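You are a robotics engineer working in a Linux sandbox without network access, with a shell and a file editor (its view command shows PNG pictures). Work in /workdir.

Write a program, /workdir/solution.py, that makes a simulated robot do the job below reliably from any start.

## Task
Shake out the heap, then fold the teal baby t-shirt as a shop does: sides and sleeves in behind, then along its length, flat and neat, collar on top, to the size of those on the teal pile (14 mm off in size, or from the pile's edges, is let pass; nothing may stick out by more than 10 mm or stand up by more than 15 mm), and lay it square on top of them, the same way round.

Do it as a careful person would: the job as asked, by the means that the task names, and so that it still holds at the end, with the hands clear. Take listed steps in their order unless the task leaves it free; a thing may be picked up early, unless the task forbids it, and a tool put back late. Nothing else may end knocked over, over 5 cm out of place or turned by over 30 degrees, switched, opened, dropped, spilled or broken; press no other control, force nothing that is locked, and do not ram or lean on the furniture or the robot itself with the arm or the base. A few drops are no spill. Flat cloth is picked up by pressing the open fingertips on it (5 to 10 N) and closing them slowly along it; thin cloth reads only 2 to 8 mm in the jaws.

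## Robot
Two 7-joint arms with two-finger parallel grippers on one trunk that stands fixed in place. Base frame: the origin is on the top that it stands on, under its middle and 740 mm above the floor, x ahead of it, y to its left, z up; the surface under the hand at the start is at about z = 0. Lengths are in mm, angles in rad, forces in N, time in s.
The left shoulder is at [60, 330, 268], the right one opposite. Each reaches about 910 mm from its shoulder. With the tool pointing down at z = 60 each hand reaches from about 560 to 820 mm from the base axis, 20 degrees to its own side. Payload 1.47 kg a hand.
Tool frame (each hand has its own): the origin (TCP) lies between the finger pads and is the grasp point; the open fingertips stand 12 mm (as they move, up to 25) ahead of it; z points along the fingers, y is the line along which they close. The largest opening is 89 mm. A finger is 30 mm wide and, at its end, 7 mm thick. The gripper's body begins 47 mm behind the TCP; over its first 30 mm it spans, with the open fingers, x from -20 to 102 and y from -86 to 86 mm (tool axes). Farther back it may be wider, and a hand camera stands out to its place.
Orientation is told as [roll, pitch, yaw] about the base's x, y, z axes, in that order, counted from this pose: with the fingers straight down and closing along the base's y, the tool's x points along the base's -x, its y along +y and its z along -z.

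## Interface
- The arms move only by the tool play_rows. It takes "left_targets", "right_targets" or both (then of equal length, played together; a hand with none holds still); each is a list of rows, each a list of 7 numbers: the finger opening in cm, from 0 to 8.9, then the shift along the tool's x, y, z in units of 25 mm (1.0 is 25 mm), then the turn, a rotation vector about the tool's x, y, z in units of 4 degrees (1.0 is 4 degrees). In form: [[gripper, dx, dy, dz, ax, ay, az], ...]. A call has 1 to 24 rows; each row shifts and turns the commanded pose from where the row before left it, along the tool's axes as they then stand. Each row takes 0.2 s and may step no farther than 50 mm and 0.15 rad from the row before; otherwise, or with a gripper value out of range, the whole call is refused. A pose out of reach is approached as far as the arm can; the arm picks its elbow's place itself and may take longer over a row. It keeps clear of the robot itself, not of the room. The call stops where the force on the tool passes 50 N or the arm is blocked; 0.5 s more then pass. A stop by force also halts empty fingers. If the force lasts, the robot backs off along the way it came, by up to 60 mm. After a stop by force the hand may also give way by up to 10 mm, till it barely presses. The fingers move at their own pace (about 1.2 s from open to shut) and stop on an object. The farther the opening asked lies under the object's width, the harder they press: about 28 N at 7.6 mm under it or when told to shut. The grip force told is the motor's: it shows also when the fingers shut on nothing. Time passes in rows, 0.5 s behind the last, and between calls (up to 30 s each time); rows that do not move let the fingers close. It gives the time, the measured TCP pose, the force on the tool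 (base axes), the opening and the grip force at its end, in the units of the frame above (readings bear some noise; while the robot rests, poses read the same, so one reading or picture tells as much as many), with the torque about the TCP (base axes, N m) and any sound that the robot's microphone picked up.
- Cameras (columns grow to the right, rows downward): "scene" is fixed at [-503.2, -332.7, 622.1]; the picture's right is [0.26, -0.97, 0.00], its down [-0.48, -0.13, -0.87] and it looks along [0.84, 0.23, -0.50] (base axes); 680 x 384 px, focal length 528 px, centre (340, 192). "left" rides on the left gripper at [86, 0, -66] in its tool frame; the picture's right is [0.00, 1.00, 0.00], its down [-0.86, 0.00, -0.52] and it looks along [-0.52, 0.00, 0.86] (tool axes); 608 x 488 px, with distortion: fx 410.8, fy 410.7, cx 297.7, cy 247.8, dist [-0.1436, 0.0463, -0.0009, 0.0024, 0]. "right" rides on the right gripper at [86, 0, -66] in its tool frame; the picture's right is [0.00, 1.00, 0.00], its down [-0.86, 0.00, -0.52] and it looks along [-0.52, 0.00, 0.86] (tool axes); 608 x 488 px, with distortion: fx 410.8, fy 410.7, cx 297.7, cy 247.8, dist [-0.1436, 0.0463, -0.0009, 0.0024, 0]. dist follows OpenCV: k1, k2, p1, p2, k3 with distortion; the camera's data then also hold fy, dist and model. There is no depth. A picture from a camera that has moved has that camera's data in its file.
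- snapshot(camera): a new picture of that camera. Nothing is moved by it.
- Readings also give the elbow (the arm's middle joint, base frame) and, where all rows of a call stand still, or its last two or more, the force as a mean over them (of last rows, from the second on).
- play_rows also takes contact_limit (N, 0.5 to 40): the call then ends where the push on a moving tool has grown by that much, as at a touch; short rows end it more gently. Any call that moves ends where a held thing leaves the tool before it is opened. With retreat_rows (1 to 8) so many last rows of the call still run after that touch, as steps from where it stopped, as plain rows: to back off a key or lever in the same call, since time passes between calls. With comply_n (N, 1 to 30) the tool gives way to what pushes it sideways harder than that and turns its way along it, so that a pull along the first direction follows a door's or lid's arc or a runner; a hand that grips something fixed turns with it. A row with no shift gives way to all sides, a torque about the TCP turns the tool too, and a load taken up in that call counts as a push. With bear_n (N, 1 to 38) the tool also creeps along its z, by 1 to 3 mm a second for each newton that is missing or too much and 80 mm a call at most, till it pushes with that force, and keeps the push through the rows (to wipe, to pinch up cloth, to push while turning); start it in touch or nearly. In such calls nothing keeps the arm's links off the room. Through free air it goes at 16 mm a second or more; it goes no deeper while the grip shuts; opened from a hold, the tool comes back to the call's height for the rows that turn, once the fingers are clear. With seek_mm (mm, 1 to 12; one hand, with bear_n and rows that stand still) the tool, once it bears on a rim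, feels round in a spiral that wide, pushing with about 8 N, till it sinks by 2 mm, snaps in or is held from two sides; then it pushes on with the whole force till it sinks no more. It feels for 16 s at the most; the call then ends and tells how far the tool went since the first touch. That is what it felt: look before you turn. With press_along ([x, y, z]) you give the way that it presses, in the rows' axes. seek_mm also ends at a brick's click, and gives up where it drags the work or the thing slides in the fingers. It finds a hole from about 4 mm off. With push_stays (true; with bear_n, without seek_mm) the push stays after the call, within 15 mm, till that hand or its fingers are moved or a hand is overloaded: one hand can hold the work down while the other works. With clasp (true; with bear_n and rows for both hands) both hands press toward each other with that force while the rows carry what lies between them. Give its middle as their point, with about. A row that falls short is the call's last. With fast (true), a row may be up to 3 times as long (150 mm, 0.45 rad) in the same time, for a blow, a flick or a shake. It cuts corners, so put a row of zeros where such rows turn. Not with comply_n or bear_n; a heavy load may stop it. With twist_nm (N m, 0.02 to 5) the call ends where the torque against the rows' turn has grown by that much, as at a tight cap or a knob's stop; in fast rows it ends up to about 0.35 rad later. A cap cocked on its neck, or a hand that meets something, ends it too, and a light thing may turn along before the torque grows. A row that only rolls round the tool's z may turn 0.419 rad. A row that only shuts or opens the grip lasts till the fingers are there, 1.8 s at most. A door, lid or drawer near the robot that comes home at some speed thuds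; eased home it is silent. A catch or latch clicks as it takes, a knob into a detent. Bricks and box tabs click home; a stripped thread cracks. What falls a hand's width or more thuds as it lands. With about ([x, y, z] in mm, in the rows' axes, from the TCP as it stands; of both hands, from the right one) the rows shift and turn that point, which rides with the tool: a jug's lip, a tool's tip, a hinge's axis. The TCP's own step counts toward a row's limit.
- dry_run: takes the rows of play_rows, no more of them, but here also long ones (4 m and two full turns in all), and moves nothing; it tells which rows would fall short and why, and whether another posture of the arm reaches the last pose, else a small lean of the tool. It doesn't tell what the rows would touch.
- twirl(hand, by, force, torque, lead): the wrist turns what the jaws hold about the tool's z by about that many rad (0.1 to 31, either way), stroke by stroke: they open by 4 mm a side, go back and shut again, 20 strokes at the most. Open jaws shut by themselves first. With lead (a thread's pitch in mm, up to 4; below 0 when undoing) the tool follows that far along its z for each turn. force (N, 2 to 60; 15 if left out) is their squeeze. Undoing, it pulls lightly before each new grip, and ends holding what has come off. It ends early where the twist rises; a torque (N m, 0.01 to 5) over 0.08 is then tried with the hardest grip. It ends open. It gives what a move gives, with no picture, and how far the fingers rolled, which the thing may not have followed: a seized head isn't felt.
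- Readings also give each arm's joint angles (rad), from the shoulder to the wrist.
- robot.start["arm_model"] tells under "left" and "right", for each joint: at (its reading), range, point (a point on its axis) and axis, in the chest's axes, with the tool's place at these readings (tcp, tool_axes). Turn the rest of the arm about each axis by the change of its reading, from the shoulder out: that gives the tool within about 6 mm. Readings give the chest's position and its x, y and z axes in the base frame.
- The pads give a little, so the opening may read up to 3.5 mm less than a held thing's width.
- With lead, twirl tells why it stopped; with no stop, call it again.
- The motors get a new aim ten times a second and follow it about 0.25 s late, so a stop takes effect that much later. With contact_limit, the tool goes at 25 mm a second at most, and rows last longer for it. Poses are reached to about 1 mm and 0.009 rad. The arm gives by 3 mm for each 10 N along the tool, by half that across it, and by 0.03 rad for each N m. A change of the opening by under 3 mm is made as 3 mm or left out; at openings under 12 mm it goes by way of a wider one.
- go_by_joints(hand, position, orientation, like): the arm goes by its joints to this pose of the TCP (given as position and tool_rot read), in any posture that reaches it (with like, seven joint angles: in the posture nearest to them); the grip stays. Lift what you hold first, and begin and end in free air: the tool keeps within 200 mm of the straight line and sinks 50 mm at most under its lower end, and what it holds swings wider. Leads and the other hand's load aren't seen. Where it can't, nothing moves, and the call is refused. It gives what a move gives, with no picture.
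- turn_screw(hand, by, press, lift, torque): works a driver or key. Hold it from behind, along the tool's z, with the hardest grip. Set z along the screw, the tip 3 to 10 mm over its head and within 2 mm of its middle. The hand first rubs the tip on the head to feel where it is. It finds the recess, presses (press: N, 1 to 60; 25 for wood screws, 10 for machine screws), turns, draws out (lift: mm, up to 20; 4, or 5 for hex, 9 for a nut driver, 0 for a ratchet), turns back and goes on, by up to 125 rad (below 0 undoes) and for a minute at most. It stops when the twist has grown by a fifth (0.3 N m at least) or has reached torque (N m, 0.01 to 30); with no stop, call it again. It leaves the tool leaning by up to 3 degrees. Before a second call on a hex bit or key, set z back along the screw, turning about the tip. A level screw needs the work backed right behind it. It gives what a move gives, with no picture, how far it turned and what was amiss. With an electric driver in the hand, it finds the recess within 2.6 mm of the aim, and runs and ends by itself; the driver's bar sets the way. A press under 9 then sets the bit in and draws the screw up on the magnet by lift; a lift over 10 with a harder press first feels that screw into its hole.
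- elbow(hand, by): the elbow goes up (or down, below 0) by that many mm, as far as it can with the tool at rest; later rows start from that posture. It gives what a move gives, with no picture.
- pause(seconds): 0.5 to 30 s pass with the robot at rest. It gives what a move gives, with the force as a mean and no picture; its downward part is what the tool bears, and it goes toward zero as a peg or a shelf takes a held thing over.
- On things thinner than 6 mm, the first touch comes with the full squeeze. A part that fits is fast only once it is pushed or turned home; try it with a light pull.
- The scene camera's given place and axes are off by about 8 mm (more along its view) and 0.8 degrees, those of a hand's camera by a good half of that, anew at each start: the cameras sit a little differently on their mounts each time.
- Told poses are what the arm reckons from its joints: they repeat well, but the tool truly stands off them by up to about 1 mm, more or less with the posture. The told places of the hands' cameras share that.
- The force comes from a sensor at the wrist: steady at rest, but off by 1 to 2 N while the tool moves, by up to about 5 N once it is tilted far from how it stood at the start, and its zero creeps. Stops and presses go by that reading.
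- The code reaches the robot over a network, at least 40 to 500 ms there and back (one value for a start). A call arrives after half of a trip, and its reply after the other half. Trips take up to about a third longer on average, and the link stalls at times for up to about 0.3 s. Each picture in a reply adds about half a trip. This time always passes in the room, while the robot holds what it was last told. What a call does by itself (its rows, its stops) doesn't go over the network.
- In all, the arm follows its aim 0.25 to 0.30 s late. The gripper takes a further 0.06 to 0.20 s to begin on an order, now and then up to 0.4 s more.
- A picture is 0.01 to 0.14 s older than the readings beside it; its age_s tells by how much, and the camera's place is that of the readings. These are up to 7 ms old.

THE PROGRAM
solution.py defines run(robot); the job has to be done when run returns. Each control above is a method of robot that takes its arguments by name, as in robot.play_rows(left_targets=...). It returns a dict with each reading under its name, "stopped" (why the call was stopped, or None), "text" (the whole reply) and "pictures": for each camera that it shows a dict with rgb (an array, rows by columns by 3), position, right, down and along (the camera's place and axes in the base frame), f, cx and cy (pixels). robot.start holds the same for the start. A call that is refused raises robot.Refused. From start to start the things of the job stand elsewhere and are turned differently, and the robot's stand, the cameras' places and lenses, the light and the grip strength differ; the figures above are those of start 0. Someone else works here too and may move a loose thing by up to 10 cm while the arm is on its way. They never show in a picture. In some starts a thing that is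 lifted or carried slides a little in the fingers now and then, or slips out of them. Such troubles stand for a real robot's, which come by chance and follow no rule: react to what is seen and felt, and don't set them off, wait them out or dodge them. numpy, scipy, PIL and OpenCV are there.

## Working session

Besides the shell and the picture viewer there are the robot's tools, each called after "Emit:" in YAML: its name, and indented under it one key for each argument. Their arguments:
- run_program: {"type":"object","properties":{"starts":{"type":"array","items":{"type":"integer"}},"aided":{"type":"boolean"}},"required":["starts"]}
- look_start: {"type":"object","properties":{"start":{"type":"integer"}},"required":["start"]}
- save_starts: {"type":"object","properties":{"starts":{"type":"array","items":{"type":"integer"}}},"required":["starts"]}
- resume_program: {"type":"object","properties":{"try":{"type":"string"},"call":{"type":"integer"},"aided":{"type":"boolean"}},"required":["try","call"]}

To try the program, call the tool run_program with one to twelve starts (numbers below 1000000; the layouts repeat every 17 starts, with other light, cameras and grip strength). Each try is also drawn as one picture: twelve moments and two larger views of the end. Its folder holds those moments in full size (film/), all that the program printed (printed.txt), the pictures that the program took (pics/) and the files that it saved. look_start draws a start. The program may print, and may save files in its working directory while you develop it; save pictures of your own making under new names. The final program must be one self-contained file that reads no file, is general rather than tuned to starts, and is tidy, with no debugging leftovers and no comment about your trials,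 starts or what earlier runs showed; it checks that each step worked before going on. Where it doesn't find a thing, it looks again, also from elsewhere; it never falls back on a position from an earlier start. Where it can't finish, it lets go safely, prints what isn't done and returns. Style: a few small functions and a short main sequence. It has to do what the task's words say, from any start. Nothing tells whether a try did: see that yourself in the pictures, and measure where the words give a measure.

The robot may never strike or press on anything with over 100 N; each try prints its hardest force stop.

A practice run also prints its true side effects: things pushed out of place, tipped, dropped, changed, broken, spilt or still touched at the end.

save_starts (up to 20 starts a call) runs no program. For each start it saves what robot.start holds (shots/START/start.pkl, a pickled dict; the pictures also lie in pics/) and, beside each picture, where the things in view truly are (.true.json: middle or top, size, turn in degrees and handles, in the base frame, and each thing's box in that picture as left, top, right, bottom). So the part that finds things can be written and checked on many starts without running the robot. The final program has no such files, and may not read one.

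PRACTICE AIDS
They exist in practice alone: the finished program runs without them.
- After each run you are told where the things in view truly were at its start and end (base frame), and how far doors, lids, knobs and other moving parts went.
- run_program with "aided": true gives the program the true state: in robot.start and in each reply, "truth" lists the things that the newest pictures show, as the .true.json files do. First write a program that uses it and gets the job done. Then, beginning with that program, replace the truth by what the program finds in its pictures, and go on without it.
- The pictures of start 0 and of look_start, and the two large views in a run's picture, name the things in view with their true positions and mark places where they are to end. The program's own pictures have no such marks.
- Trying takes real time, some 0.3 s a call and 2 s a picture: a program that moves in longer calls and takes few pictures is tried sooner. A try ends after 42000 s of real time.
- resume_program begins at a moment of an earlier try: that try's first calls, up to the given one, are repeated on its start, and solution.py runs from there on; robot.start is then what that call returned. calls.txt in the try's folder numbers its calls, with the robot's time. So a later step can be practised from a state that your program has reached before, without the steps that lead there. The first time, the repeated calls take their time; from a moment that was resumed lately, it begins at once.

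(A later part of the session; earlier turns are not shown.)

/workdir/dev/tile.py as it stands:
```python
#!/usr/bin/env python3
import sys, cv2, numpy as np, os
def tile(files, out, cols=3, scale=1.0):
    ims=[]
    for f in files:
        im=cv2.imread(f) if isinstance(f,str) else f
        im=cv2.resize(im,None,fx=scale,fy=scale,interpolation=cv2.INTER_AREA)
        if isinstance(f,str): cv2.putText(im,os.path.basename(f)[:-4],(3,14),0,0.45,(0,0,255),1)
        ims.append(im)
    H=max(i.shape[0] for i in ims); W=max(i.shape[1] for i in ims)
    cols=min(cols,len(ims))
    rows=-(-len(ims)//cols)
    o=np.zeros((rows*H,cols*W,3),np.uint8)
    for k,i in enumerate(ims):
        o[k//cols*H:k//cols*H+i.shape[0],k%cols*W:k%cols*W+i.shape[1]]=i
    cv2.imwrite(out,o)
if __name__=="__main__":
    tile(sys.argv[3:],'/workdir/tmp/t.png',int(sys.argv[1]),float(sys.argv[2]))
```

Emit:
run_program:
  starts: [17,35,54,72,90,108,126,144,162,180,199,220]
  aided: true

```text
start 17: the program ran to its end; ended at 763 s after 321 calls; force stops 0; side effects: none; picture: runs/035_start17/film.png
truly, at the start (base frame, mm): teal baby t-shirt middle [133.0, -106.0, 32.0], its own corners (two of the hem, then the upper outer ends) [[86.0, -142.0, 2.0], [119.0, -129.0, 2.0], [216.0, -157.0, 5.0], [98.0, -33.0, 6.0]], the middle of its top edge [217.0, -61.0, 8.0], 23% lying open; folded baby t-shirt middle [245.0, -573.0, 30.0], turned -99.0 degrees; box leaflet middle [537.0, 180.0, 133.0], turned -90.0 degrees; filler leaflet middle [537.0, -670.0, 133.0], turned -90.0 degrees; folded baby t-shirt middle [253.0, -578.0, 10.0], turned -101.0 degrees; purple washcloth middle [469.0, -359.0, 28.0], its own corners [[479.0, -351.0, 11.0], [563.0, -323.0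, 19.0], [568.0, -302.0, 27.0], [359.0, -298.0, 27.0]], 25% lying open; small wicker basket middle [463.0, -350.0, 35.0], turned -90.0 degrees
truly, at the end (base frame, mm): teal baby t-shirt middle [214.0, -29.0, 9.0], its own corners (two of the hem, then the upper outer ends) [[331.0, 110.0, 9.0], [86.0, 115.0, 11.0], [226.0, -99.0, 4.0], [285.0, -55.0, 27.0]], the middle of its top edge [171.0, -18.0, 2.0], 56% lying open; folded baby t-shirt middle [245.0, -573.0, 30.0], turned -99.0 degrees; folded baby t-shirt middle [253.0, -578.0, 10.0], turned -101.0 degrees; purple washcloth middle [469.0, -359.0, 28.0], its own corners [[479.0, -351.0, 11.0], [563.0, -323.0, 19.0], [568.0, -302.0, 27.0], [359.0, -298.0, 27.0]], 25% lying open; small wicker basket middle [463.0, -350.0, 35.0], turned -90.0 degrees; filler leaflet middle [537.0, -670.0, 133.0], turned -90.0 degrees
t 760.5 real 2653

start 35: the program ran to its end; ended at 797 s after 293 calls; force stops 0; side effects: none; picture: runs/035_start35/film.png
truly, at the start (base frame, mm): teal baby t-shirt middle [133.0, -106.0, 32.0], its own corners (two of the hem, then the upper outer ends) [[86.0, -142.0, 2.0], [119.0, -129.0, 2.0], [216.0, -157.0, 5.0], [98.0, -33.0, 6.0]], the middle of its top edge [217.0, -61.0, 8.0], 23% lying open; box leaflet middle [537.0, 180.0, 133.0], turned -90.0 degrees; purple washcloth middle [469.0, -359.0, 28.0], its own corners [[479.0, -351.0, 11.0], [563.0, -323.0, 19.0], [568.0, -302.0, 27.0], [359.0, -298.0, 27.0]], 25% lying open; small wicker basket middle [463.0, -350.0, 35.0], turned -90.0 degrees; filler leaflet middle [537.0, -670.0, 133.0], turned -90.0 degrees; folded baby t-shirt middle [183.0, -528.0, 30.0], turned -63.0 degrees; folded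 baby t-shirt middle [188.0, -517.0, 10.0], turned -66.0 degrees
truly, at the end (base frame, mm): teal baby t-shirt middle [227.0, 16.0, 6.0], its own corners (two of the hem, then the upper outer ends) [[32.0, 106.0, 23.0], [95.0, -105.0, 22.0], [350.0, -156.0, 5.0], [249.0, 62.0, 4.0]], the middle of its top edge [376.0, 53.0, 2.0], 84% lying open; folded baby t-shirt middle [184.0, -528.0, 30.0], turned -63.0 degrees; folded baby t-shirt middle [188.0, -517.0, 10.0], turned -66.0 degrees; purple washcloth middle [469.0, -359.0, 28.0], its own corners [[479.0, -351.0, 11.0], [563.0, -323.0, 19.0], [568.0, -302.0, 27.0], [359.0, -298.0, 27.0]], 25% lying open; small wicker basket middle [463.0, -350.0, 35.0], turned -90.0 degrees
t 794.7 real 3367

start 54: the program ran to its end; ended at 792 s after 334 calls; force stops 0; side effects: none; picture: runs/035_start54/film.png
truly, at the start (base frame, mm): teal baby t-shirt middle [133.0, -106.0, 32.0], its own corners (two of the hem, then the upper outer ends) [[86.0, -142.0, 2.0], [119.0, -129.0, 2.0], [216.0, -157.0, 5.0], [98.0, -33.0, 6.0]], the middle of its top edge [217.0, -61.0, 8.0], 23% lying open; folded baby t-shirt middle [178.0, -530.0, 30.0], turned -107.0 degrees; folded baby t-shirt middle [186.0, -537.0, 10.0], turned -109.0 degrees; purple washcloth middle [469.0, -359.0, 28.0], its own corners [[479.0, -351.0, 11.0], [563.0, -323.0, 19.0], [568.0, -302.0, 27.0], [359.0, -298.0, 27.0]], 25% lying open; filler leaflet middle [537.0, -670.0, 133.0], turned -90.0 degrees; small wicker basket middle [463.0, -350.0, 35.0], turned -90.0 degrees; box leaflet middle [537.0, 180.0, 133.0], turned -90.0 degrees
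truly, at the end (base frame, mm): teal baby t-shirt middle [235.0, 8.0, 8.0], its own corners (two of the hem, then the upper outer ends) [[57.0, 101.0, 29.0], [108.0, -90.0, 6.0], [353.0, -149.0, 2.0], [263.0, 87.0, 9.0]], the middle of its top edge [377.0, 33.0, 11.0], 75% lying open; folded baby t-shirt middle [178.0, -531.0, 30.0], turned -106.0 degrees; folded baby t-shirt middle [186.0, -537.0, 10.0], turned -109.0 degrees; purple washcloth middle [469.0, -359.0, 28.0], its own corners [[479.0, -351.0, 11.0], [563.0, -323.0, 19.0], [568.0, -302.0, 27.0], [359.0, -298.0, 27.0]], 25% lying open; small wicker basket middle [463.0, -350.0, 35.0], turned -90.0 degrees
t 790.4 real 3066

start 72: the program ran to its end; ended at 792 s after 333 calls; force stops 0; side effects: none; picture: runs/035_start72/film.png
truly, at the start (base frame, mm): teal baby t-shirt middle [133.0, -106.0, 32.0], its own corners (two of the hem, then the upper outer ends) [[86.0, -142.0, 2.0], [119.0, -129.0, 2.0], [216.0, -157.0, 5.0], [98.0, -33.0, 6.0]], the middle of its top edge [217.0, -61.0, 8.0], 23% lying open; filler leaflet middle [537.0, -670.0, 133.0], turned -90.0 degrees; folded baby t-shirt middle [218.0, -594.0, 30.0], turned -111.0 degrees; folded baby t-shirt middle [226.0, -598.0, 10.0], turned -113.0 degrees; purple washcloth middle [469.0, -359.0, 28.0], its own corners [[479.0, -351.0, 11.0], [563.0, -323.0, 19.0], [568.0, -302.0, 27.0], [359.0, -298.0, 27.0]], 25% lying open; small wicker basket middle [463.0, -350.0, 35.0], turned -90.0 degrees; box leaflet middle [537.0, 180.0, 133.0], turned -90.0 degrees
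truly, at the end (base frame, mm): teal baby t-shirt middle [267.0, -22.0, 11.0], its own corners (two of the hem, then the upper outer ends) [[254.0, 200.0, 2.0], [199.0, 11.0, 1.0], [327.0, -208.0, 7.0], [279.0, -9.0, 6.0]], the middle of its top edge [239.0, -135.0, 2.0], 45% lying open; folded baby t-shirt middle [218.0, -594.0, 30.0], turned -111.0 degrees; folded baby t-shirt middle [226.0, -598.0, 10.0], turned -113.0 degrees; purple washcloth middle [469.0, -359.0, 28.0], its own corners [[479.0, -351.0, 11.0], [563.0, -323.0, 19.0], [568.0, -302.0, 27.0], [359.0, -298.0, 27.0]], 25% lying open; small wicker basket middle [463.0, -350.0, 35.0], turned -90.0 degrees; filler leaflet middle [537.0, -670.0, 133.0], turned -90.0 degrees
t 790.0 real 3485

start 90: the program did not end by itself; ended at 38 s after 16 calls; force stops 0; side effects: none; picture: runs/035_start90/film.png
truly, at the start (base frame, mm): teal baby t-shirt middle [133.0, -106.0, 32.0], its own corners (two of the hem, then the upper outer ends) [[86.0, -142.0, 2.0], [119.0, -129.0, 2.0], [216.0, -157.0, 5.0], [98.0, -33.0, 6.0]], the middle of its top edge [217.0, -61.0, 8.0], 23% lying open; box leaflet middle [537.0, 180.0, 133.0], turned -90.0 degrees; filler leaflet middle [537.0, -670.0, 133.0], turned -90.0 degrees; folded baby t-shirt middle [179.0, -545.0, 30.0], turned -118.0 degrees; purple washcloth middle [469.0, -359.0, 28.0], its own corners [[479.0, -351.0, 11.0], [563.0, -323.0, 19.0], [568.0, -302.0, 27.0], [359.0, -298.0, 27.0]], 25% lying open; folded baby t-shirt middle [187.0, -547.0, 10.0], turned -120.0 degrees; small wicker basket middle [463.0, -350.0, 35.0], turned -90.0 degrees
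truly, at the end (base frame, mm): teal baby t-shirt middle [133.0, -106.0, 32.0], its own corners (two of the hem, then the upper outer ends) [[86.0, -142.0, 2.0], [119.0, -129.0, 2.0], [216.0, -157.0, 5.0], [98.0, -33.0, 6.0]], the middle of its top edge [217.0, -61.0, 8.0], 23% lying open

start 108: the program ran to its end; ended at 804 s after 281 calls; force stops 0; side effects: none; picture: runs/035_start108/film.png
truly, at the start (base frame, mm): teal baby t-shirt middle [133.0, -106.0, 32.0], its own corners (two of the hem, then the upper outer ends) [[86.0, -142.0, 2.0], [119.0, -129.0, 2.0], [216.0, -157.0, 5.0], [98.0, -33.0, 6.0]], the middle of its top edge [217.0, -61.0, 8.0], 23% lying open; box leaflet middle [537.0, 180.0, 133.0], turned -90.0 degrees; filler leaflet middle [537.0, -670.0, 133.0], turned -90.0 degrees; folded baby t-shirt middle [202.0, -480.0, 30.0], turned -96.0 degrees; folded baby t-shirt middle [210.0, -483.0, 10.0], turned -99.0 degrees; purple washcloth middle [469.0, -359.0, 28.0], its own corners [[479.0, -351.0, 11.0], [563.0, -323.0, 19.0], [568.0, -302.0, 27.0], [359.0, -298.0, 27.0]], 25% lying open; small wicker basket middle [463.0, -350.0, 35.0], turned -90.0 degrees
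truly, at the end (base frame, mm): teal baby t-shirt middle [243.0, -1.0, 6.0], its own corners (two of the hem, then the upper outer ends) [[81.0, 126.0, 4.0], [91.0, -126.0, 10.0], [336.0, -202.0, 10.0], [316.0, 203.0, 9.0]], the middle of its top edge [242.0, -5.0, 9.0], 72% lying open; folded baby t-shirt middle [202.0, -480.0, 30.0], turned -96.0 degrees; folded baby t-shirt middle [210.0, -483.0, 10.0], turned -99.0 degrees; purple washcloth middle [469.0, -359.0, 28.0], its own corners [[479.0, -351.0, 11.0], [563.0, -323.0, 19.0], [568.0, -302.0, 27.0], [359.0, -298.0, 27.0]], 25% lying open; small wicker basket middle [463.0, -350.0, 35.0], turned -90.0 degrees; filler leaflet middle [537.0, -670.0, 133.0], turned -90.0 degrees
t 801.2 real 3300

start 126: the program ran to its end; ended at 790 s after 290 calls; force stops 0; side effects: none; picture: runs/035_start126/film.png
truly, at the start (base frame, mm): teal baby t-shirt middle [133.0, -106.0, 32.0], its own corners (two of the hem, then the upper outer ends) [[86.0, -142.0, 2.0], [119.0, -129.0, 2.0], [216.0, -157.0, 5.0], [98.0, -33.0, 6.0]], the middle of its top edge [217.0, -61.0, 8.0], 23% lying open; box leaflet middle [537.0, 180.0, 133.0], turned -90.0 degrees; filler leaflet middle [537.0, -670.0, 133.0], turned -90.0 degrees; folded baby t-shirt middle [167.0, -495.0, 30.0], turned -109.0 degrees; purple washcloth middle [469.0, -359.0, 28.0], its own corners [[479.0, -351.0, 11.0], [563.0, -323.0, 19.0], [568.0, -302.0, 27.0], [359.0, -298.0, 27.0]], 25% lying open; small wicker basket middle [463.0, -350.0, 35.0], turned -90.0 degrees; folded baby t-shirt middle [175.0, -500.0, 10.0], turned -112.0 degrees
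truly, at the end (base frame, mm): teal baby t-shirt middle [241.0, 13.0, 6.0], its own corners (two of the hem, then the upper outer ends) [[335.0, 209.0, 12.0], [201.0, 60.0, 1.0], [330.0, -194.0, 6.0], [80.0, 122.0, 7.0]], the middle of its top edge [145.0, -86.0, 2.0], 72% lying open; folded baby t-shirt middle [167.0, -495.0, 30.0], turned -109.0 degrees; folded baby t-shirt middle [175.0, -500.0, 10.0], turned -112.0 degrees; purple washcloth middle [469.0, -359.0, 28.0], its own corners [[479.0, -351.0, 11.0], [563.0, -323.0, 19.0], [568.0, -302.0, 27.0], [359.0, -298.0, 27.0]], 25% lying open; small wicker basket middle [463.0, -350.0, 35.0], turned -90.0 degrees; filler leaflet middle [537.0, -670.0, 133.0], turned -90.0 degrees
t 787.5 real 3290

start 144: the program ran to its end; ended at 787 s after 295 calls; force stops 0; side effects: none; picture: runs/035_start144/film.png
truly, at the start (base frame, mm): teal baby t-shirt middle [133.0, -106.0, 32.0], its own corners (two of the hem, then the upper outer ends) [[86.0, -141.0, 2.0], [119.0, -129.0, 2.0], [216.0, -157.0, 5.0], [98.0, -33.0, 6.0]], the middle of its top edge [217.0, -61.0, 8.0], 23% lying open; box leaflet middle [537.0, 180.0, 133.0], turned -90.0 degrees; filler leaflet middle [537.0, -670.0, 133.0], turned -90.0 degrees; purple washcloth middle [469.0, -359.0, 28.0], its own corners [[479.0, -351.0, 11.0], [563.0, -323.0, 19.0], [568.0, -302.0, 27.0], [359.0, -298.0, 27.0]], 25% lying open; small wicker basket middle [463.0, -350.0, 35.0], turned -90.0 degrees; folded baby t-shirt middle [191.0, -510.0, 30.0], turned -64.0 degrees; folded baby t-shirt middle [197.0, -498.0, 10.0], turned -67.0 degrees
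truly, at the end (base frame, mm): teal baby t-shirt middle [272.0, 127.0, 17.0], its own corners (two of the hem, then the upper outer ends) [[343.0, -43.0, 11.0], [308.0, 22.0, 1.0], [253.0, 169.0, 29.0], [244.0, 199.0, 30.0]], the middle of its top edge [205.0, 184.0, 4.0], 32% lying open; folded baby t-shirt middle [192.0, -510.0, 30.0], turned -64.0 degrees; folded baby t-shirt middle [197.0, -498.0, 10.0], turned -67.0 degrees; purple washcloth middle [469.0, -359.0, 28.0], its own corners [[479.0, -351.0, 11.0], [563.0, -323.0, 19.0], [568.0, -302.0, 27.0], [359.0, -298.0, 27.0]], 25% lying open; small wicker basket middle [463.0, -350.0, 35.0], turned -90.0 degrees; filler leaflet middle [537.0, -670.0, 133.0], turned -90.0 degrees
t 784.8 real 2900

start 162: the program ran to its end; ended at 258 s after 116 calls; force stops 0; side effects: none; picture: runs/035_start162/film.png
truly, at the start (base frame, mm): teal baby t-shirt middle [133.0, -106.0, 32.0], its own corners (two of the hem, then the upper outer ends) [[86.0, -142.0, 2.0], [119.0, -129.0, 2.0], [216.0, -157.0, 5.0], [98.0, -33.0, 6.0]], the middle of its top edge [217.0, -61.0, 8.0], 23% lying open; box leaflet middle [537.0, 180.0, 133.0], turned -90.0 degrees; purple washcloth middle [469.0, -359.0, 28.0], its own corners [[479.0, -351.0, 11.0], [563.0, -323.0, 19.0], [568.0, -302.0, 27.0], [359.0, -298.0, 27.0]], 25% lying open; small wicker basket middle [463.0, -350.0, 35.0], turned -90.0 degrees; filler leaflet middle [537.0, -670.0, 133.0], turned -90.0 degrees; folded baby t-shirt middle [222.0, -595.0, 30.0], turned -64.0 degrees; folded baby t-shirt middle [227.0, -583.0, 10.0], turned -67.0 degrees
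truly, at the end (base frame, mm): teal baby t-shirt middle [133.0, -106.0, 32.0], its own corners (two of the hem, then the upper outer ends) [[86.0, -142.0, 2.0], [119.0, -129.0, 2.0], [216.0, -157.0, 5.0], [98.0, -33.0, 6.0]], the middle of its top edge [217.0, -61.0, 8.0], 23% lying open
t 257.8 real 423

start 180: the program ran to its end; ended at 769 s after 297 calls; force stops 0; side effects: none; picture: runs/035_start180/film.png
truly, at the start (base frame, mm): teal baby t-shirt middle [133.0, -106.0, 32.0], its own corners (two of the hem, then the upper outer ends) [[86.0, -141.0, 2.0], [119.0, -129.0, 2.0], [216.0, -157.0, 5.0], [98.0, -33.0, 6.0]], the middle of its top edge [217.0, -61.0, 8.0], 23% lying open; box leaflet middle [537.0, 180.0, 133.0], turned -90.0 degrees; filler leaflet middle [537.0, -670.0, 133.0], turned -90.0 degrees; folded baby t-shirt middle [183.0, -533.0, 30.0], turned -94.0 degrees; purple washcloth middle [469.0, -359.0, 28.0], its own corners [[479.0, -351.0, 11.0], [563.0, -323.0, 19.0], [568.0, -302.0, 27.0], [359.0, -298.0, 27.0]], 25% lying open; small wicker basket middle [463.0, -350.0, 35.0], turned -90.0 degrees; folded baby t-shirt middle [191.0, -534.0, 10.0], turned -97.0 degrees
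truly, at the end (base frame, mm): teal baby t-shirt middle [254.0, -33.0, 8.0], its own corners (two of the hem, then the upper outer ends) [[129.0, -204.0, 12.0], [313.0, -79.0, 20.0], [247.0, 198.0, 4.0], [297.0, -181.0, 1.0]], the middle of its top edge [316.0, 33.0, 2.0], 56% lying open; folded baby t-shirt middle [183.0, -533.0, 30.0], turned -94.0 degrees; folded baby t-shirt middle [191.0, -534.0, 10.0], turned -97.0 degrees; purple washcloth middle [469.0, -359.0, 28.0], its own corners [[479.0, -351.0, 11.0], [563.0, -323.0, 19.0], [568.0, -302.0, 27.0], [359.0, -298.0, 27.0]], 25% lying open; small wicker basket middle [463.0, -350.0, 35.0], turned -90.0 degrees; filler leaflet middle [537.0, -670.0, 133.0], turned -90.0 degrees
t 766.5 real 3403

start 199: the program ran to its end; ended at 775 s after 312 calls; force stops 0; side effects: none; picture: runs/035_start199/film.png
truly, at the start (base frame, mm): teal baby t-shirt middle [133.0, -106.0, 32.0], its own corners (two of the hem, then the upper outer ends) [[86.0, -142.0, 2.0], [119.0, -129.0, 2.0], [216.0, -157.0, 5.0], [98.0, -33.0, 6.0]], the middle of its top edge [217.0, -61.0, 8.0], 23% lying open; box leaflet middle [537.0, 180.0, 133.0], turned -90.0 degrees; purple washcloth middle [469.0, -359.0, 28.0], its own corners [[479.0, -351.0, 11.0], [563.0, -323.0, 19.0], [568.0, -302.0, 27.0], [359.0, -298.0, 27.0]], 25% lying open; small wicker basket middle [463.0, -350.0, 35.0], turned -90.0 degrees; filler leaflet middle [537.0, -670.0, 133.0], turned -90.0 degrees; folded baby t-shirt middle [193.0, -559.0, 30.0], turned -98.0 degrees; folded baby t-shirt middle [201.0, -564.0, 10.0], turned -101.0 degrees
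truly, at the end (base frame, mm): teal baby t-shirt middle [256.0, -4.0, 14.0], its own corners (two of the hem, then the upper outer ends) [[249.0, 205.0, 3.0], [233.0, 58.0, 1.0], [284.0, -183.0, 21.0], [266.0, -30.0, 1.0]], the middle of its top edge [257.0, -130.0, 2.0], 35% lying open; folded baby t-shirt middle [193.0, -559.0, 30.0], turned -98.0 degrees; folded baby t-shirt middle [201.0, -564.0, 10.0], turned -101.0 degrees; purple washcloth middle [469.0, -359.0, 28.0], its own corners [[479.0, -351.0, 11.0], [563.0, -323.0, 19.0], [568.0, -302.0, 27.0], [359.0, -298.0, 27.0]], 25% lying open; small wicker basket middle [463.0, -350.0, 35.0], turned -90.0 degrees; filler leaflet middle [537.0, -670.0, 133.0], turned -90.0 degrees
t 772.9 real 3392

start 220: the program ran to its end; ended at 757 s after 260 calls; force stops 0; side effects: none; picture: runs/035_start220/film.png
truly, at the start (base frame, mm): teal baby t-shirt middle [133.0, -106.0, 32.0], its own corners (two of the hem, then the upper outer ends) [[86.0, -141.0, 2.0], [119.0, -129.0, 2.0], [216.0, -157.0, 5.0], [98.0, -33.0, 6.0]], the middle of its top edge [217.0, -61.0, 8.0], 23% lying open; purple washcloth middle [469.0, -359.0, 28.0], its own corners [[479.0, -351.0, 11.0], [563.0, -323.0, 19.0], [568.0, -302.0, 27.0], [359.0, -298.0, 27.0]], 25% lying open; small wicker basket middle [463.0, -350.0, 35.0], turned -90.0 degrees; folded baby t-shirt middle [233.0, -581.0, 30.0], turned -53.0 degrees; folded baby t-shirt middle [235.0, -574.0, 10.0], turned -56.0 degrees; box leaflet middle [537.0, 180.0, 133.0], turned -90.0 degrees; filler leaflet middle [537.0, -670.0, 133.0], turned -90.0 degrees
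truly, at the end (base frame, mm): teal baby t-shirt middle [267.0, 2.0, 5.0], its own corners (two of the hem, then the upper outer ends) [[96.0, -123.0, 9.0], [100.0, 120.0, 11.0], [333.0, 176.0, 2.0], [319.0, -168.0, 1.0]], the middle of its top edge [425.0, 0.0, 2.0], 95% lying open; folded baby t-shirt middle [233.0, -581.0, 30.0], turned -53.0 degrees; folded baby t-shirt middle [235.0, -574.0, 10.0], turned -56.0 degrees; purple washcloth middle [469.0, -359.0, 28.0], its own corners [[479.0, -351.0, 11.0], [563.0, -323.0, 19.0], [568.0, -302.0, 27.0], [359.0, -298.0, 27.0]], 25% lying open; small wicker basket middle [463.0, -350.0, 35.0], turned -90.0 degrees; filler leaflet middle [537.0, -670.0, 133.0], turned -90.0 degrees
t 754.6 real 3164
```

```bash
cd /workdir; for s in 17 35 54 72 90 108 126 144 162 180 199 220; do echo "=== $s"; grep -E "WAY|FLAT|REFUSED|SETBACK|DONE|staged|ON PILE|JUDGE|RELIEF|^pile|survey" runs/035_start$s/log.txt | cut -c1-210 | awk '/^WAY/{printf "%s ", $2; next}{print}'; done; cat runs/035_start90/printed.txt | tail; tail -5 runs/035_start90/log.txt
```

```text
=== 17
survey [ 126.22222222 -105.37847222] [ 243.72923588 -575.19435216] [256.   0.]
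pile [ 244. -573.] -9 [178. 163.] 38.0
tip tips collar FLAT
staged [-12.  -4.] collar 0.58 bee 137.0
ROUND SETBACK the collar does not lie flat
survey [230.43009321 -17.07456724] [ 244.11813644 -575.38103161] [256.   0.]
pile [ 244. -573.] -9 [178. 163.] 38.0
tip tips   SETBACK there is no room to lift the shirt
tip tips across hem   SETBACK there is no room to lift the shirt
hem   SETBACK there is no room to lift the shirt
hem   SETBACK there is no room to lift the shirt
hem   SETBACK there is no room to lift the shirt
hem   SETBACK there is no room to lift the shirt
hem   SETBACK there is no room to lift the shirt
hem   SETBACK there is no room to lift the shirt
hem   SETBACK there is no room to lift the shirt
hem   SETBACK there is no room to lift the shirt
hem   SETBACK there is no room to lift the shirt
hem   SETBACK there is no room to lift the shirt
hem   SETBACK there is no room to lift the shirt
hem   SETBACK there is no room to lift the shirt
hem   SETBACK there is no room to lift the shirt
hem   SETBACK there is no room to lift the shirt
ROUND SETBACK the shirt would not spread out flat
survey [211.18485742  -3.85644051] [ 244.09468439 -575.50664452] [254.   0.]
pile [ 244. -573.] -9 [178. 163.] 38.0
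hem   SETBACK there is no room to lift the shirt
hem   SETBACK there is no room to lift the shirt
hem   SETBACK there is no room to lift the shirt
hem   SETBACK there is no room to lift the shirt
=== 35
survey [ 127.04181185 -106.52787456] [ 173.30716253 -535.89118457] [256.   0.]
pile [ 184. -529.] 27 [178. 163.] 38.0
tip tips collar tips hem FLAT
staged [-2. -7.] collar 0.76 bee 150.0
ON PILE [ 3. -1.] 0 0.67 beyond [-1.  6. -2. -5.]
JUDGE corners [[-77, 81], [-77, -71], [80, -74], [85, 86]] own [[82, 37], [77, -31], [-25, -36], [-12, -6]] neck [62. -4.] top 32.0 pile [183, -528, 30] 27
RELIEF [12. 24. 30. 33.] [-61. -28.] true 32.0
RELIEF [12. 24. 28. 33.] [-52.  57.] true 32.0
RELIEF [12. 22. 26. 28.] [-14. -12.] true 29.0
ON PILE [1. 1.] 1 0.65 beyond [-1.  6.  0. -6.]
JUDGE corners [[-79, 79], [-81, -71], [80, -74], [85, 86]] own [[82, 37], [77, -32], [-25, -36], [-12, -6]] neck [61. -3.] top 29.0 pile [183, -528, 30] 27
DONE
survey [ 173.60061444 -536.1797235 ] [ 183.05824987 -529.41644702] [256.   0.]
pile [ 184. -529.] 27 [178. 163.] 38.0
tip hem === 54
survey [ 124.75085911 -105.3556701 ] [ 174.50343643 -531.26975945] [254.   0.]
pile [ 176. -530.] -17 [178. 164.] 38.0
tip tips collar hem FLAT
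staged [-11.  10.] collar 0.82 bee 140.0
ON PILE [-1.  6.] 2 0.85 beyond [-2. 16.  0. 11.]
JUDGE corners [[-72, -69], [78, -75], [76, 88], [-84, 89]] own [[65, 49], [73, -49], [5, -87], [-17, 46]] neck [75. 22.] top 36.0 pile [177, -531, 30] -16
RELIEF [20. 27. 33. 39.] [-48. -44.] true 36.0
RELIEF [18. 26. 30. 33.] [-13. -48.] true 32.0
RELIEF [18. 26. 30. 33.] [-27. -47.] true 32.0
RELIEF [18. 24. 28. 32.] [  2. -44.] true 32.0
RELIEF [18. 26. 28. 33.] [-47. -47.] true 32.0
RELIEF [18. 26. 30. 33.] [-13. -47.] true 31.0
RELIEF [20. 27. 30. 33.] [-23. -46.] true 32.0
ON PILE [-0.  6.] 2 0.88 beyond [-2. 16.  0.  8.]
JUDGE corners [[-71, -67], [78, -75], [77, 89], [-85, 88]] own [[65, 48], [73, -49], [5, -87], [-17, 45]] neck [75. 22.] top 32.0 pile [177, -531, 30] -16
ROUND SETBACK the shirt does not lie square on the pile
survey [ 163.52565881 -528.68932039] [ 175.27543814 -529.79884907] [254.   0.]
pile [ 177. -531.] -17 [178. 164.] 38.0
tip hem === 72
survey [ 127.97931034 -104.46724138] [ 216.79965753 -596.44520548] [256.   0.]
pile [ 218. -593.] -21 [177. 163.] 39.5
tip tips collar hem FLAT
staged [-4. -2.] collar 0.83 bee 148.0
ON PILE [-4. -2.] 3 0.78 beyond [-6. 13.  8. -1.]
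JUDGE corners [[-73, -78], [57, -75], [72, 98], [-95, 76]] own [[70, 57], [68, -29], [-4, 7], [-12, 20]] neck [61.  9.] top 33.0 pile [218, -594, 30] -21
RELIEF [18. 27. 32. 33.] [-28.   3.] true 33.0
RELIEF [18. 26. 30. 34.] [-48. -55.] true 32.0
RELIEF [16. 22. 27. 30.] [-57.  57.] true 31.0
RELIEF [16. 24. 27. 30.] [ 37. -37.] true 28.0
RELIEF [16. 22. 26. 28.] [-17.   7.] true 28.0
ON PILE [-4. -1.] 3 0.79 beyond [-5. 14.  7. -3.]
JUDGE corners [[-80, -77], [73, -57], [71, 99], [-96, 77]] own [[70, 59], [69, -28], [-4, 8], [-15, 21]] neck [60. 11.] top 28.0 pile [218, -594, 30] -21
ROUND SETBACK the shirt does not lie square on the pile
survey [ 202.78097622 -595.41051314] [ 217.64937814 -593.24186293] [256.   0.]
pile [ 218. -594.] -21 [177. 163.] 39.5
tip tips across tip === 90
=== 108
survey [ 127.90344828 -105.06896552] [ 201.20729685 -482.75953566] [256.   0.]
pile [ 203. -481.] -6 [179. 164.] 39.5
tip tips collar FLAT
staged [-4. -4.] collar 0.78 bee 149.0
ON PILE [-4. -4.] 2 0.85 beyond [-5.  5.  4. -0.]
JUDGE corners [[-79, -74], [78, -68], [80, 85], [-89, 70]] own [[74, 39], [75, -39], [-7, 37], [-2, -31]] neck [59.  1.] top 33.0 pile [202, -480, 30] -6
RELIEF [12. 22. 32. 34.] [-54. -49.] true 33.0
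RELIEF [14. 22. 28. 34.] [-54.  59.] true 32.0
RELIEF [12. 21. 27. 28.] [-66.  42.] true 33.0
ON PILE [-5. -3.] 3 0.89 beyond [-5.  5.  4. -0.]
JUDGE corners [[-83, -73], [78, -68], [80, 85], [-89, 70]] own [[74, 39], [75, -39], [-6, 39], [-2, -31]] neck [59.  2.] top 33.0 pile [202, -480, 30] -6
DONE
survey [ 186.0538358  -486.40376851] [ 201.57585302 -480.82729659] [256.   0.]
pile [ 203. -481.] -7 [178. 164.] 39.5
tip tips across === 126
survey [ 126.30890052 -105.41884817] [ 163.83535529 -496.8492201 ] [256.   0.]
pile [ 165. -497.] -20 [178. 163.] 39.5
tip tips collar   SETBACK there is no cloth in the jaws
hem FLAT
staged [-1. -6.] collar 0.79 bee 147.0
ON PILE [-4. -0.] 3 0.75 beyond [-4. 13.  3. -2.]
JUDGE corners [[-83, -74], [67, -77], [79, 87], [-87, 78]] own [[77, 47], [71, -28], [-21, -28], [7, -19]] neck [59. 10.] top 33.0 pile [167, -495, 30] -19
RELIEF [14. 24. 30. 33.] [-12.   1.] true 33.0
RELIEF [15. 24. 28. 30.] [-34.  59.] true 30.0
RELIEF [16. 24. 28. 30.] [-21.  -1.] true 29.0
RELIEF [14. 21. 27. 28.] [-32.  -2.] true 29.0
ON PILE [-2. -0.] 2 0.76 beyond [-4. 14.  2. -2.]
JUDGE corners [[-85, -74], [67, -77], [79, 87], [-87, 79]] own [[77, 47], [71, -28], [-21, -28], [7, -17]] neck [62. 10.] top 29.0 pile [167, -495, 30] -19
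ROUND SETBACK the shirt does not lie square on the pile
survey [ 145.43612903 -489.66580645] [ 164.28311825 -496.26626284] [256.   0.]
pile [ 165. -497.] -20 [178. 162.] 39.5
tip tips === 144
survey [ 126.59027778 -103.765625  ] [ 179.32561308 -514.41144414] [256.   0.]
pile [ 191. -508.] 25 [178. 164.] 38.0
tip tips collar FLAT
staged [-4.  7.] collar 0.77 bee 144.0
ON PILE [-0. -5.] 0 0.8 beyond [-6.  7. -4. 14.]
JUDGE corners [[-76, 85], [-77, -85], [58, -89], [83, 77]] own [[78, 31], [70, -46], [1, 17], [10, -12]] neck [66. -8.] top 36.0 pile [191, -510, 30] 26
RELIEF [18. 26. 33. 39.] [-42.  61.] true 36.0
RELIEF [18. 24. 32. 34.] [-43. -54.] true 32.0
RELIEF [17. 22. 30. 33.] [ 1. 71.] true 33.0
RELIEF [16. 21. 28. 32.] [-36.  65.] true 32.0
RELIEF [16. 22. 28. 32.] [36. 51.] true 30.0
RELIEF [16. 21. 27. 30.] [ 55. -43.] true 29.0
RELIEF [15. 21. 26. 30.] [-38.  67.] true 29.0
ON PILE [ 2. -5.] 0 0.89 beyond [-6.  9. -2. 13.]
JUDGE corners [[-78, 82], [-79, -85], [58, -91], [82, 77]] own [[78, 30], [72, -47], [0, 17], [10, -12]] neck [69. -9.] top 29.0 pile [191, -510, 30] 26
ROUND SETBACK the shirt does not lie square on the pile
survey [ 179.45833333 -523.06111111] [ 189.63686418 -509.09491348] [256.   0.]
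pile [ 191. -508.] 25 [177. 164.] 38.0
=== 162
survey [ 211.64666667 -600.93066667] [ 126.00860585 -106.33907057] [200.   0.]
ROUND SETBACK the print is not to be seen
survey [ 211.49801849 -601.01056803] [ 127.01567944 -106.91986063] [200.   0.]
ROUND SETBACK the print is not to be seen
survey [ 212.20533333 -600.57066667] [ 126.11744387 -106.40414508] [200.   0.]
ROUND SETBACK the print is not to be seen
survey [ 211.63037634 -600.83467742] [ 125.99827586 -106.69137931] [200.   0.]
ROUND SETBACK the print is not to be seen
=== 180
survey [ 126.33275862 -105.32241379] [ 179.90878939 -534.61691542] [256.   0.]
pile [ 182. -533.] -4 [177. 163.] 39.5
tip tips collar FLAT
staged [-8. -0.] collar 0.81 bee 141.0
ON PILE [-1. -2.] 2 0.79 beyond [-5. 12. -2.  5.]
JUDGE corners [[-71, -80], [76, -76], [82, 86], [-80, 81]] own [[78, 37], [73, -35], [6, 26], [1, -18]] neck [67.  8.] top 37.0 pile [183, -533, 30] -4
RELIEF [14. 22. 32. 36.] [-52.  66.] true 37.0
RELIEF [15. 21. 27. 33.] [-47. -55.] true 31.0
RELIEF [14. 21. 26. 27.] [-39. -56.] true 29.0
ON PILE [-2. -2.] 2 0.86 beyond [-5. 11. -0.  4.]
JUDGE corners [[-75, -85], [72, -72], [70, 90], [-97, 76]] own [[68, 41], [66, -31], [-4, 27], [-6, -18]] neck [58. 11.] top 29.0 pile [191, -534, 10] -7
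ROUND SETBACK the shirt does not lie square on the pile
survey [ 164.38205128 -539.78076923] [ 180.49800585 -532.60462643] [256.   0.]
pile [ 182. -533.] -4 [177. 163.] 39.5
tip tips across tip tips   SETBACK there is no room to lift the shirt
=== 199
survey [ 125.25347222 -104.625     ] [ 186.9115192  -561.53923205] [254.   0.]
pile [ 189. -560.] -9 [177. 162.] 38.0
tip tips collar FLAT
staged [-8.  4.] collar 0.81 bee 137.0
ON PILE [-6. -5.] 5 0.91 beyond [-5. 22.  2.  5.]
JUDGE corners [[-69, -84], [73, -80], [80, 74], [-84, 75]] own [[73, 27], [67, -41], [10, 32], [19, 1]] neck [64.  6.] top 38.0 pile [193, -559, 30] -8
ON PILE [-2.  2.] 2 0.84 beyond [-4. 23. -2.  1.]
JUDGE corners [[-74, -76], [72, -80], [82, 73], [-79, 81]] own [[76, 27], [68, -41], [13, 33], [22, 2]] neck [67.  6.] top 36.0 pile [193, -559, 30] -8
RELIEF [14. 20. 30. 38.] [-50.  65.] true 36.0
RELIEF [14. 20. 27. 30.] [-28. -60.] true 31.0
RELIEF [15. 21. 27. 28.] [-52.  61.] true 30.0
ON PILE [-3. -1.] 2 0.89 beyond [-4. 20. -0.  4.]
JUDGE corners [[-76, -79], [72, -83], [82, 70], [-80, 79]] own [[76, 24], [68, -44], [13, 30], [22, 0]] neck [67.  4.] top 30.0 pile [193, -559, 30] -8
ROUND SETBACK the shirt does not lie square on the pile
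survey [ 182.38794436 -565.76352396] [ 188.59096946 -559.25365206] [254.   0.]
pile [ 189. -560.] -9 [177. 162.] 38.0
tip   SETBACK the right hand fell short by 89 mm | time_s: 612.3 left_position: [260.0, 459.9, 340.4] left_tool_rot: [0.0, 0.0, 3.14] left_ft_force: [-0.3, -0.2, -0.2] left_wrist_torque: [0.05, -0.04, 0.01] left_gr
  SETBACK the right hand fell short by 89 mm
tip tips across tip === 220
survey [ 126.65410959 -104.93835616] [ 222.81471004 -587.92503536] [256.   0.]
pile [ 233. -581.] 36 [178. 163.] 38.0
tip tips collar FLAT
ROUND SETBACK the print is not to be seen
survey [186.3930131    8.77729258] [ 222.09256662 -587.77419355] [256.   0.]
pile [ 233. -580.] 37 [178. 164.] 38.0
tip tips   SETBACK there is no room to lift the shirt
tip tips across tip tips hem FLAT
  mv swing right [275, -276, 317, 95, -2, 20, 89] dt4.4 J[0.5, -0.8, 0.1, 2.4, -0.2, 1.7, 2.0] 
  mv swing left [425, 66, 377, 265, -2, -20, 89] dt5.8 J[1.0, 0.1, -0.2, 1.4, -0.3, 1.8, 2.2] 
  mv swing right [425, -354, 377, 265, -2, -20, 89] dt5.1 J[-0.2, -0.3, -0.1, 1.9, 0.3, 1.6, -1.8] 
  mv swing left [226, 330, 417, 180, -20, 0, 89] dt4.0 J[0.0, -1.3, 0.0, 2.4, 0.0, 1.7, 0.0] 
  mv swing right [226, -150, 417, 180, -20, 0, 89] dt4.0 J[0.9, -0.9, 0.1, 2.2, -0.2, 1.6, 1.0] 
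```

```bash
cd /workdir && ls -la runs/035_start90 runs/035_start90/pics; cat runs/035_start90/calls.txt | tail -5 | cut -c1-200; cat runs/035_start90/log.txt | cut -c1-150; free -g; nproc
```

```text
runs/035_start90:
total 1328
drwxr-xr-x   4 agent agent    4096 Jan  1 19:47 .
drwxr-xr-x 181 agent agent    4096 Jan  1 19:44 ..
-rw-r--r--   1 agent agent     325 Jan  1  1970 calls.txt
drwxr-xr-x   2 agent agent    4096 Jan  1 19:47 film
-rw-r--r--   1 agent agent 1263489 Jan  1  1970 film.png
-rw-r--r--   1 agent agent     873 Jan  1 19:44 log.txt
drwxr-xr-x   2 agent agent    4096 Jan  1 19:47 pics
-rw-r--r--   1 agent agent       0 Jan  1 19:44 printed.txt
-rw-r--r--   1 agent agent   65893 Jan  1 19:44 solution.py

runs/035_start90/pics:
total 4100
drwxr-xr-x 2 agent agent   4096 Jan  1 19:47 .
drwxr-xr-x 4 agent agent   4096 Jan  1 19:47 ..
-rw-r--r-- 1 agent agent    273 Jan  1  1970 000_left.json
-rw-r--r-- 1 agent agent 330864 Jan  1  1970 000_left.png
-rw-r--r-- 1 agent agent    270 Jan  1  1970 000_right.json
-rw-r--r-- 1 agent agent 433749 Jan  1  1970 000_right.png
-rw-r--r-- 1 agent agent    196 Jan  1  1970 000_scene.json
-rw-r--r-- 1 agent agent 388393 Jan  1  1970 000_scene.png
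-rw-r--r-- 1 agent agent    274 Jan  1  1970 004_left.json
-rw-r--r-- 1 agent agent 331642 Jan  1  1970 004_left.png
-rw-r--r-- 1 agent agent    276 Jan  1  1970 005_right.json
-rw-r--r-- 1 agent agent 408938 Jan  1  1970 005_right.png
-rw-r--r-- 1 agent agent    276 Jan  1  1970 010_left.json
-rw-r--r-- 1 agent agent 325305 Jan  1  1970 010_left.png
-rw-r--r-- 1 agent agent    277 Jan  1  1970 011_right.json
-rw-r--r-- 1 agent agent 414147 Jan  1  1970 011_right.png
-rw-r--r-- 1 agent agent    277 Jan  1  1970 016_left.json
-rw-r--r-- 1 agent agent 339955 Jan  1  1970 016_left.png
-rw-r--r-- 1 agent agent    279 Jan  1  1970 017_right.json
-rw-r--r-- 1 agent agent 424126 Jan  1  1970 017_right.png
-rw-r--r-- 1 agent agent    274 Jan  1  1970 021_left.json
-rw-r--r-- 1 agent agent 317957 Jan  1  1970 021_left.png
-rw-r--r-- 1 agent agent    276 Jan  1  1970 022_right.json
-rw-r--r-- 1 agent agent 413971 Jan  1  1970 022_right.png
12 30.0 s snapshot
13 33.7 s go_by_joints
14 37.7 s go_by_joints
15 37.8 s snapshot
16 38.0 s snapshot
4 {'over': 13, 'end_lean': 35, 'land': 94, 'cruise': 115, 'taper': 9, 'skim': (4.5, 3), 'until': 760}
  mv swing left [226, 100, 417, 180, -20, 0, 89] dt5.0 J[1.0, -0.8, 0.1, 2.2, -0.2, 1.6, 1.1] 
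  mv swing right [226, -520, 417, 180, -20, 0, 89] dt4.9 J[-1.1, -0.9, -0.0, 2.2, 0.3, 1.6, -1.1] 
  mv swing left [275, 264, 317, 95, -2, 20, 89] dt4.5 J[-0.1, -1.0, 0.0, 2.5, 0.4, 1.6, -1.6] 
  mv swing right [275, -276, 317, 95, -2, 20, 89] dt4.4 J[0.5, -0.8, 0.1, 2.4, -0.2, 1.7, 2.0] 
  mv swing left [425, 66, 377, 265, -2, -20, 89] dt5.8 J[1.0, 0.1, -0.2, 1.4, -0.3, 1.8, 2.2] 
  mv swing right [425, -354, 377, 265, -2, -20, 89] dt5.1 J[-0.2, -0.3, -0.1, 1.9, 0.3, 1.6, -1.8] 
  mv swing left [226, 330, 417, 180, -20, 0, 89] dt4.0 J[0.0, -1.3, 0.0, 2.4, 0.0, 1.7, 0.0] 
  mv swing right [226, -150, 417, 180, -20, 0, 89] dt4.0 J[0.9, -0.9, 0.1, 2.2, -0.2, 1.6, 1.0] 
               total        used        free      shared  buff/cache   available
Mem:               3           0           3           0           0           3
Swap:              0           0           0
2
```

```bash
cd /workdir && python3 dev/tile.py 5 0.7 $(for s in 35 54 72 108 126 144 180 199; do ls runs/035_start$s/o*_judge.png | tail -1; done); cat dev/crop.py
```

```text
import sys,glob,os,re,cv2,numpy as np
sys.path.insert(0,'/workdir/dev'); from tile import tile
# crop.py RUN tag[,tag] half scale : pictures of the find just before a log line beginning with tag
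run,tags,half,scale=sys.argv[1],sys.argv[2].split(','),int(sys.argv[3]),float(sys.argv[4])
starts=sys.argv[5:] or sorted((d.split('start')[1] for d in glob.glob(f'/workdir/runs/{run}_start*')),key=int)
ims=[]
for s in starts:
    d=f'/workdir/runs/{run}_start{s}'
    L=open(d+'/log.txt').read().split('\n'); last=None; got={}
    for l in L:
        if l.startswith('find'): last=int(l.split()[1])
        for t in tags:
            if l.startswith(t): got[t]=last
    if not got: continue
    for t in tags:
        f=glob.glob(d+'/o%02d_*.png'%got[t]) if t in got else []
        im=cv2.imread(f[0])[260-half:260+half,260-half:260+half] if f else np.zeros((2*half,2*half,3),np.uint8)
        im=cv2.resize(im,None,fx=scale,fy=scale,interpolation=cv2.INTER_AREA if scale<1 else cv2.INTER_CUBIC)
        cv2.putText(im,f's{s} {t}',(3,12),0,0.42,(0,0,255),1); ims.append(im)
tile(ims,'/workdir/tmp/t.png',int(os.environ.get('COLS',6)),1)
```

View /workdir/tmp/t.png

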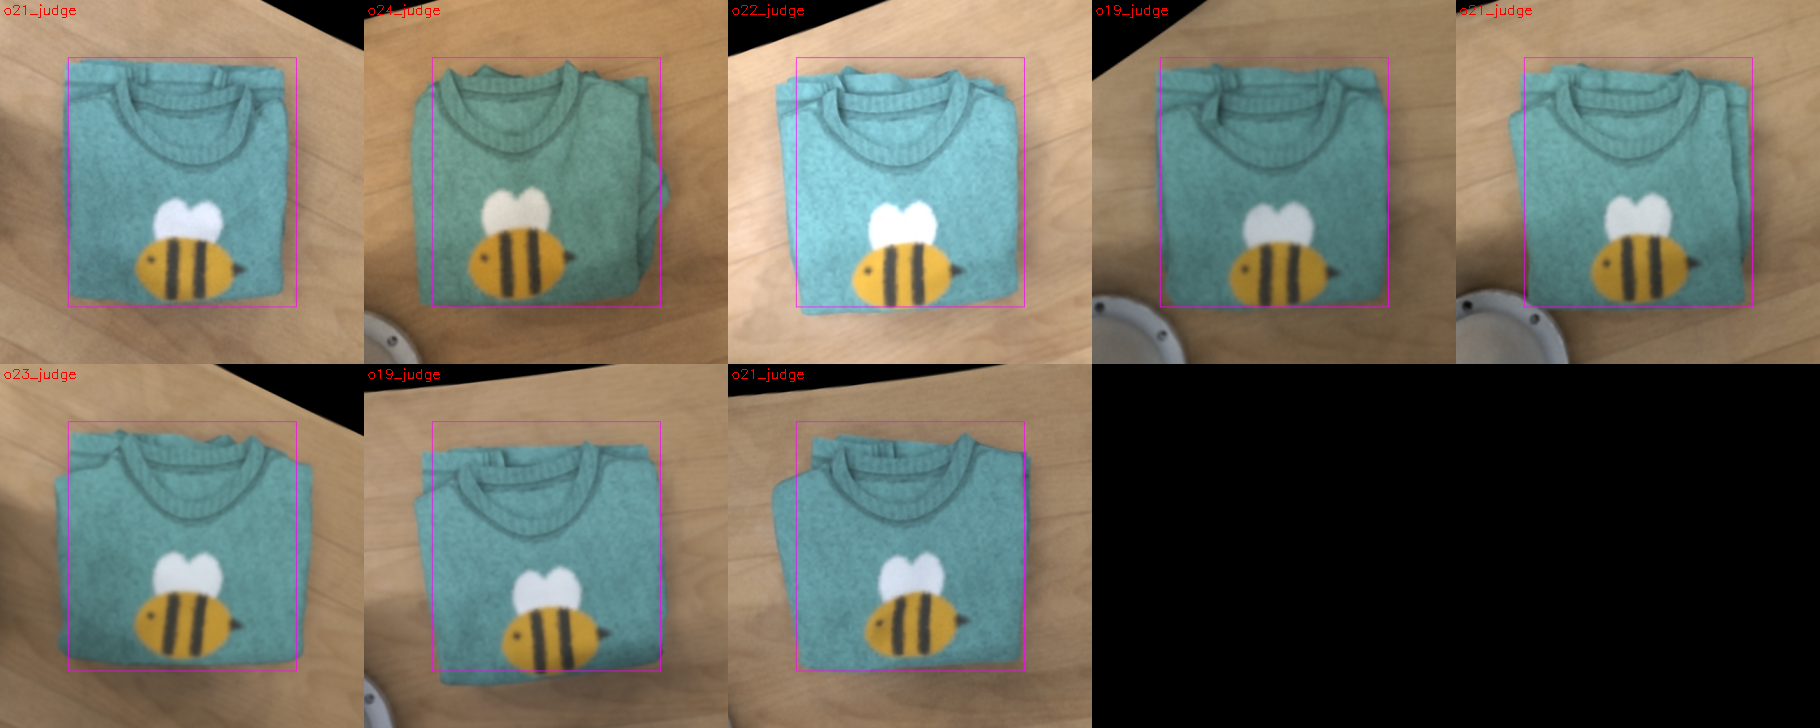

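```bash
cd /workdir && COLS=8 python3 dev/crop.py 035 FLAT,edges,strip,staged 215 0.55 17 35 54 72 108 126 144 180 199 220
```

```text
(no output)
```

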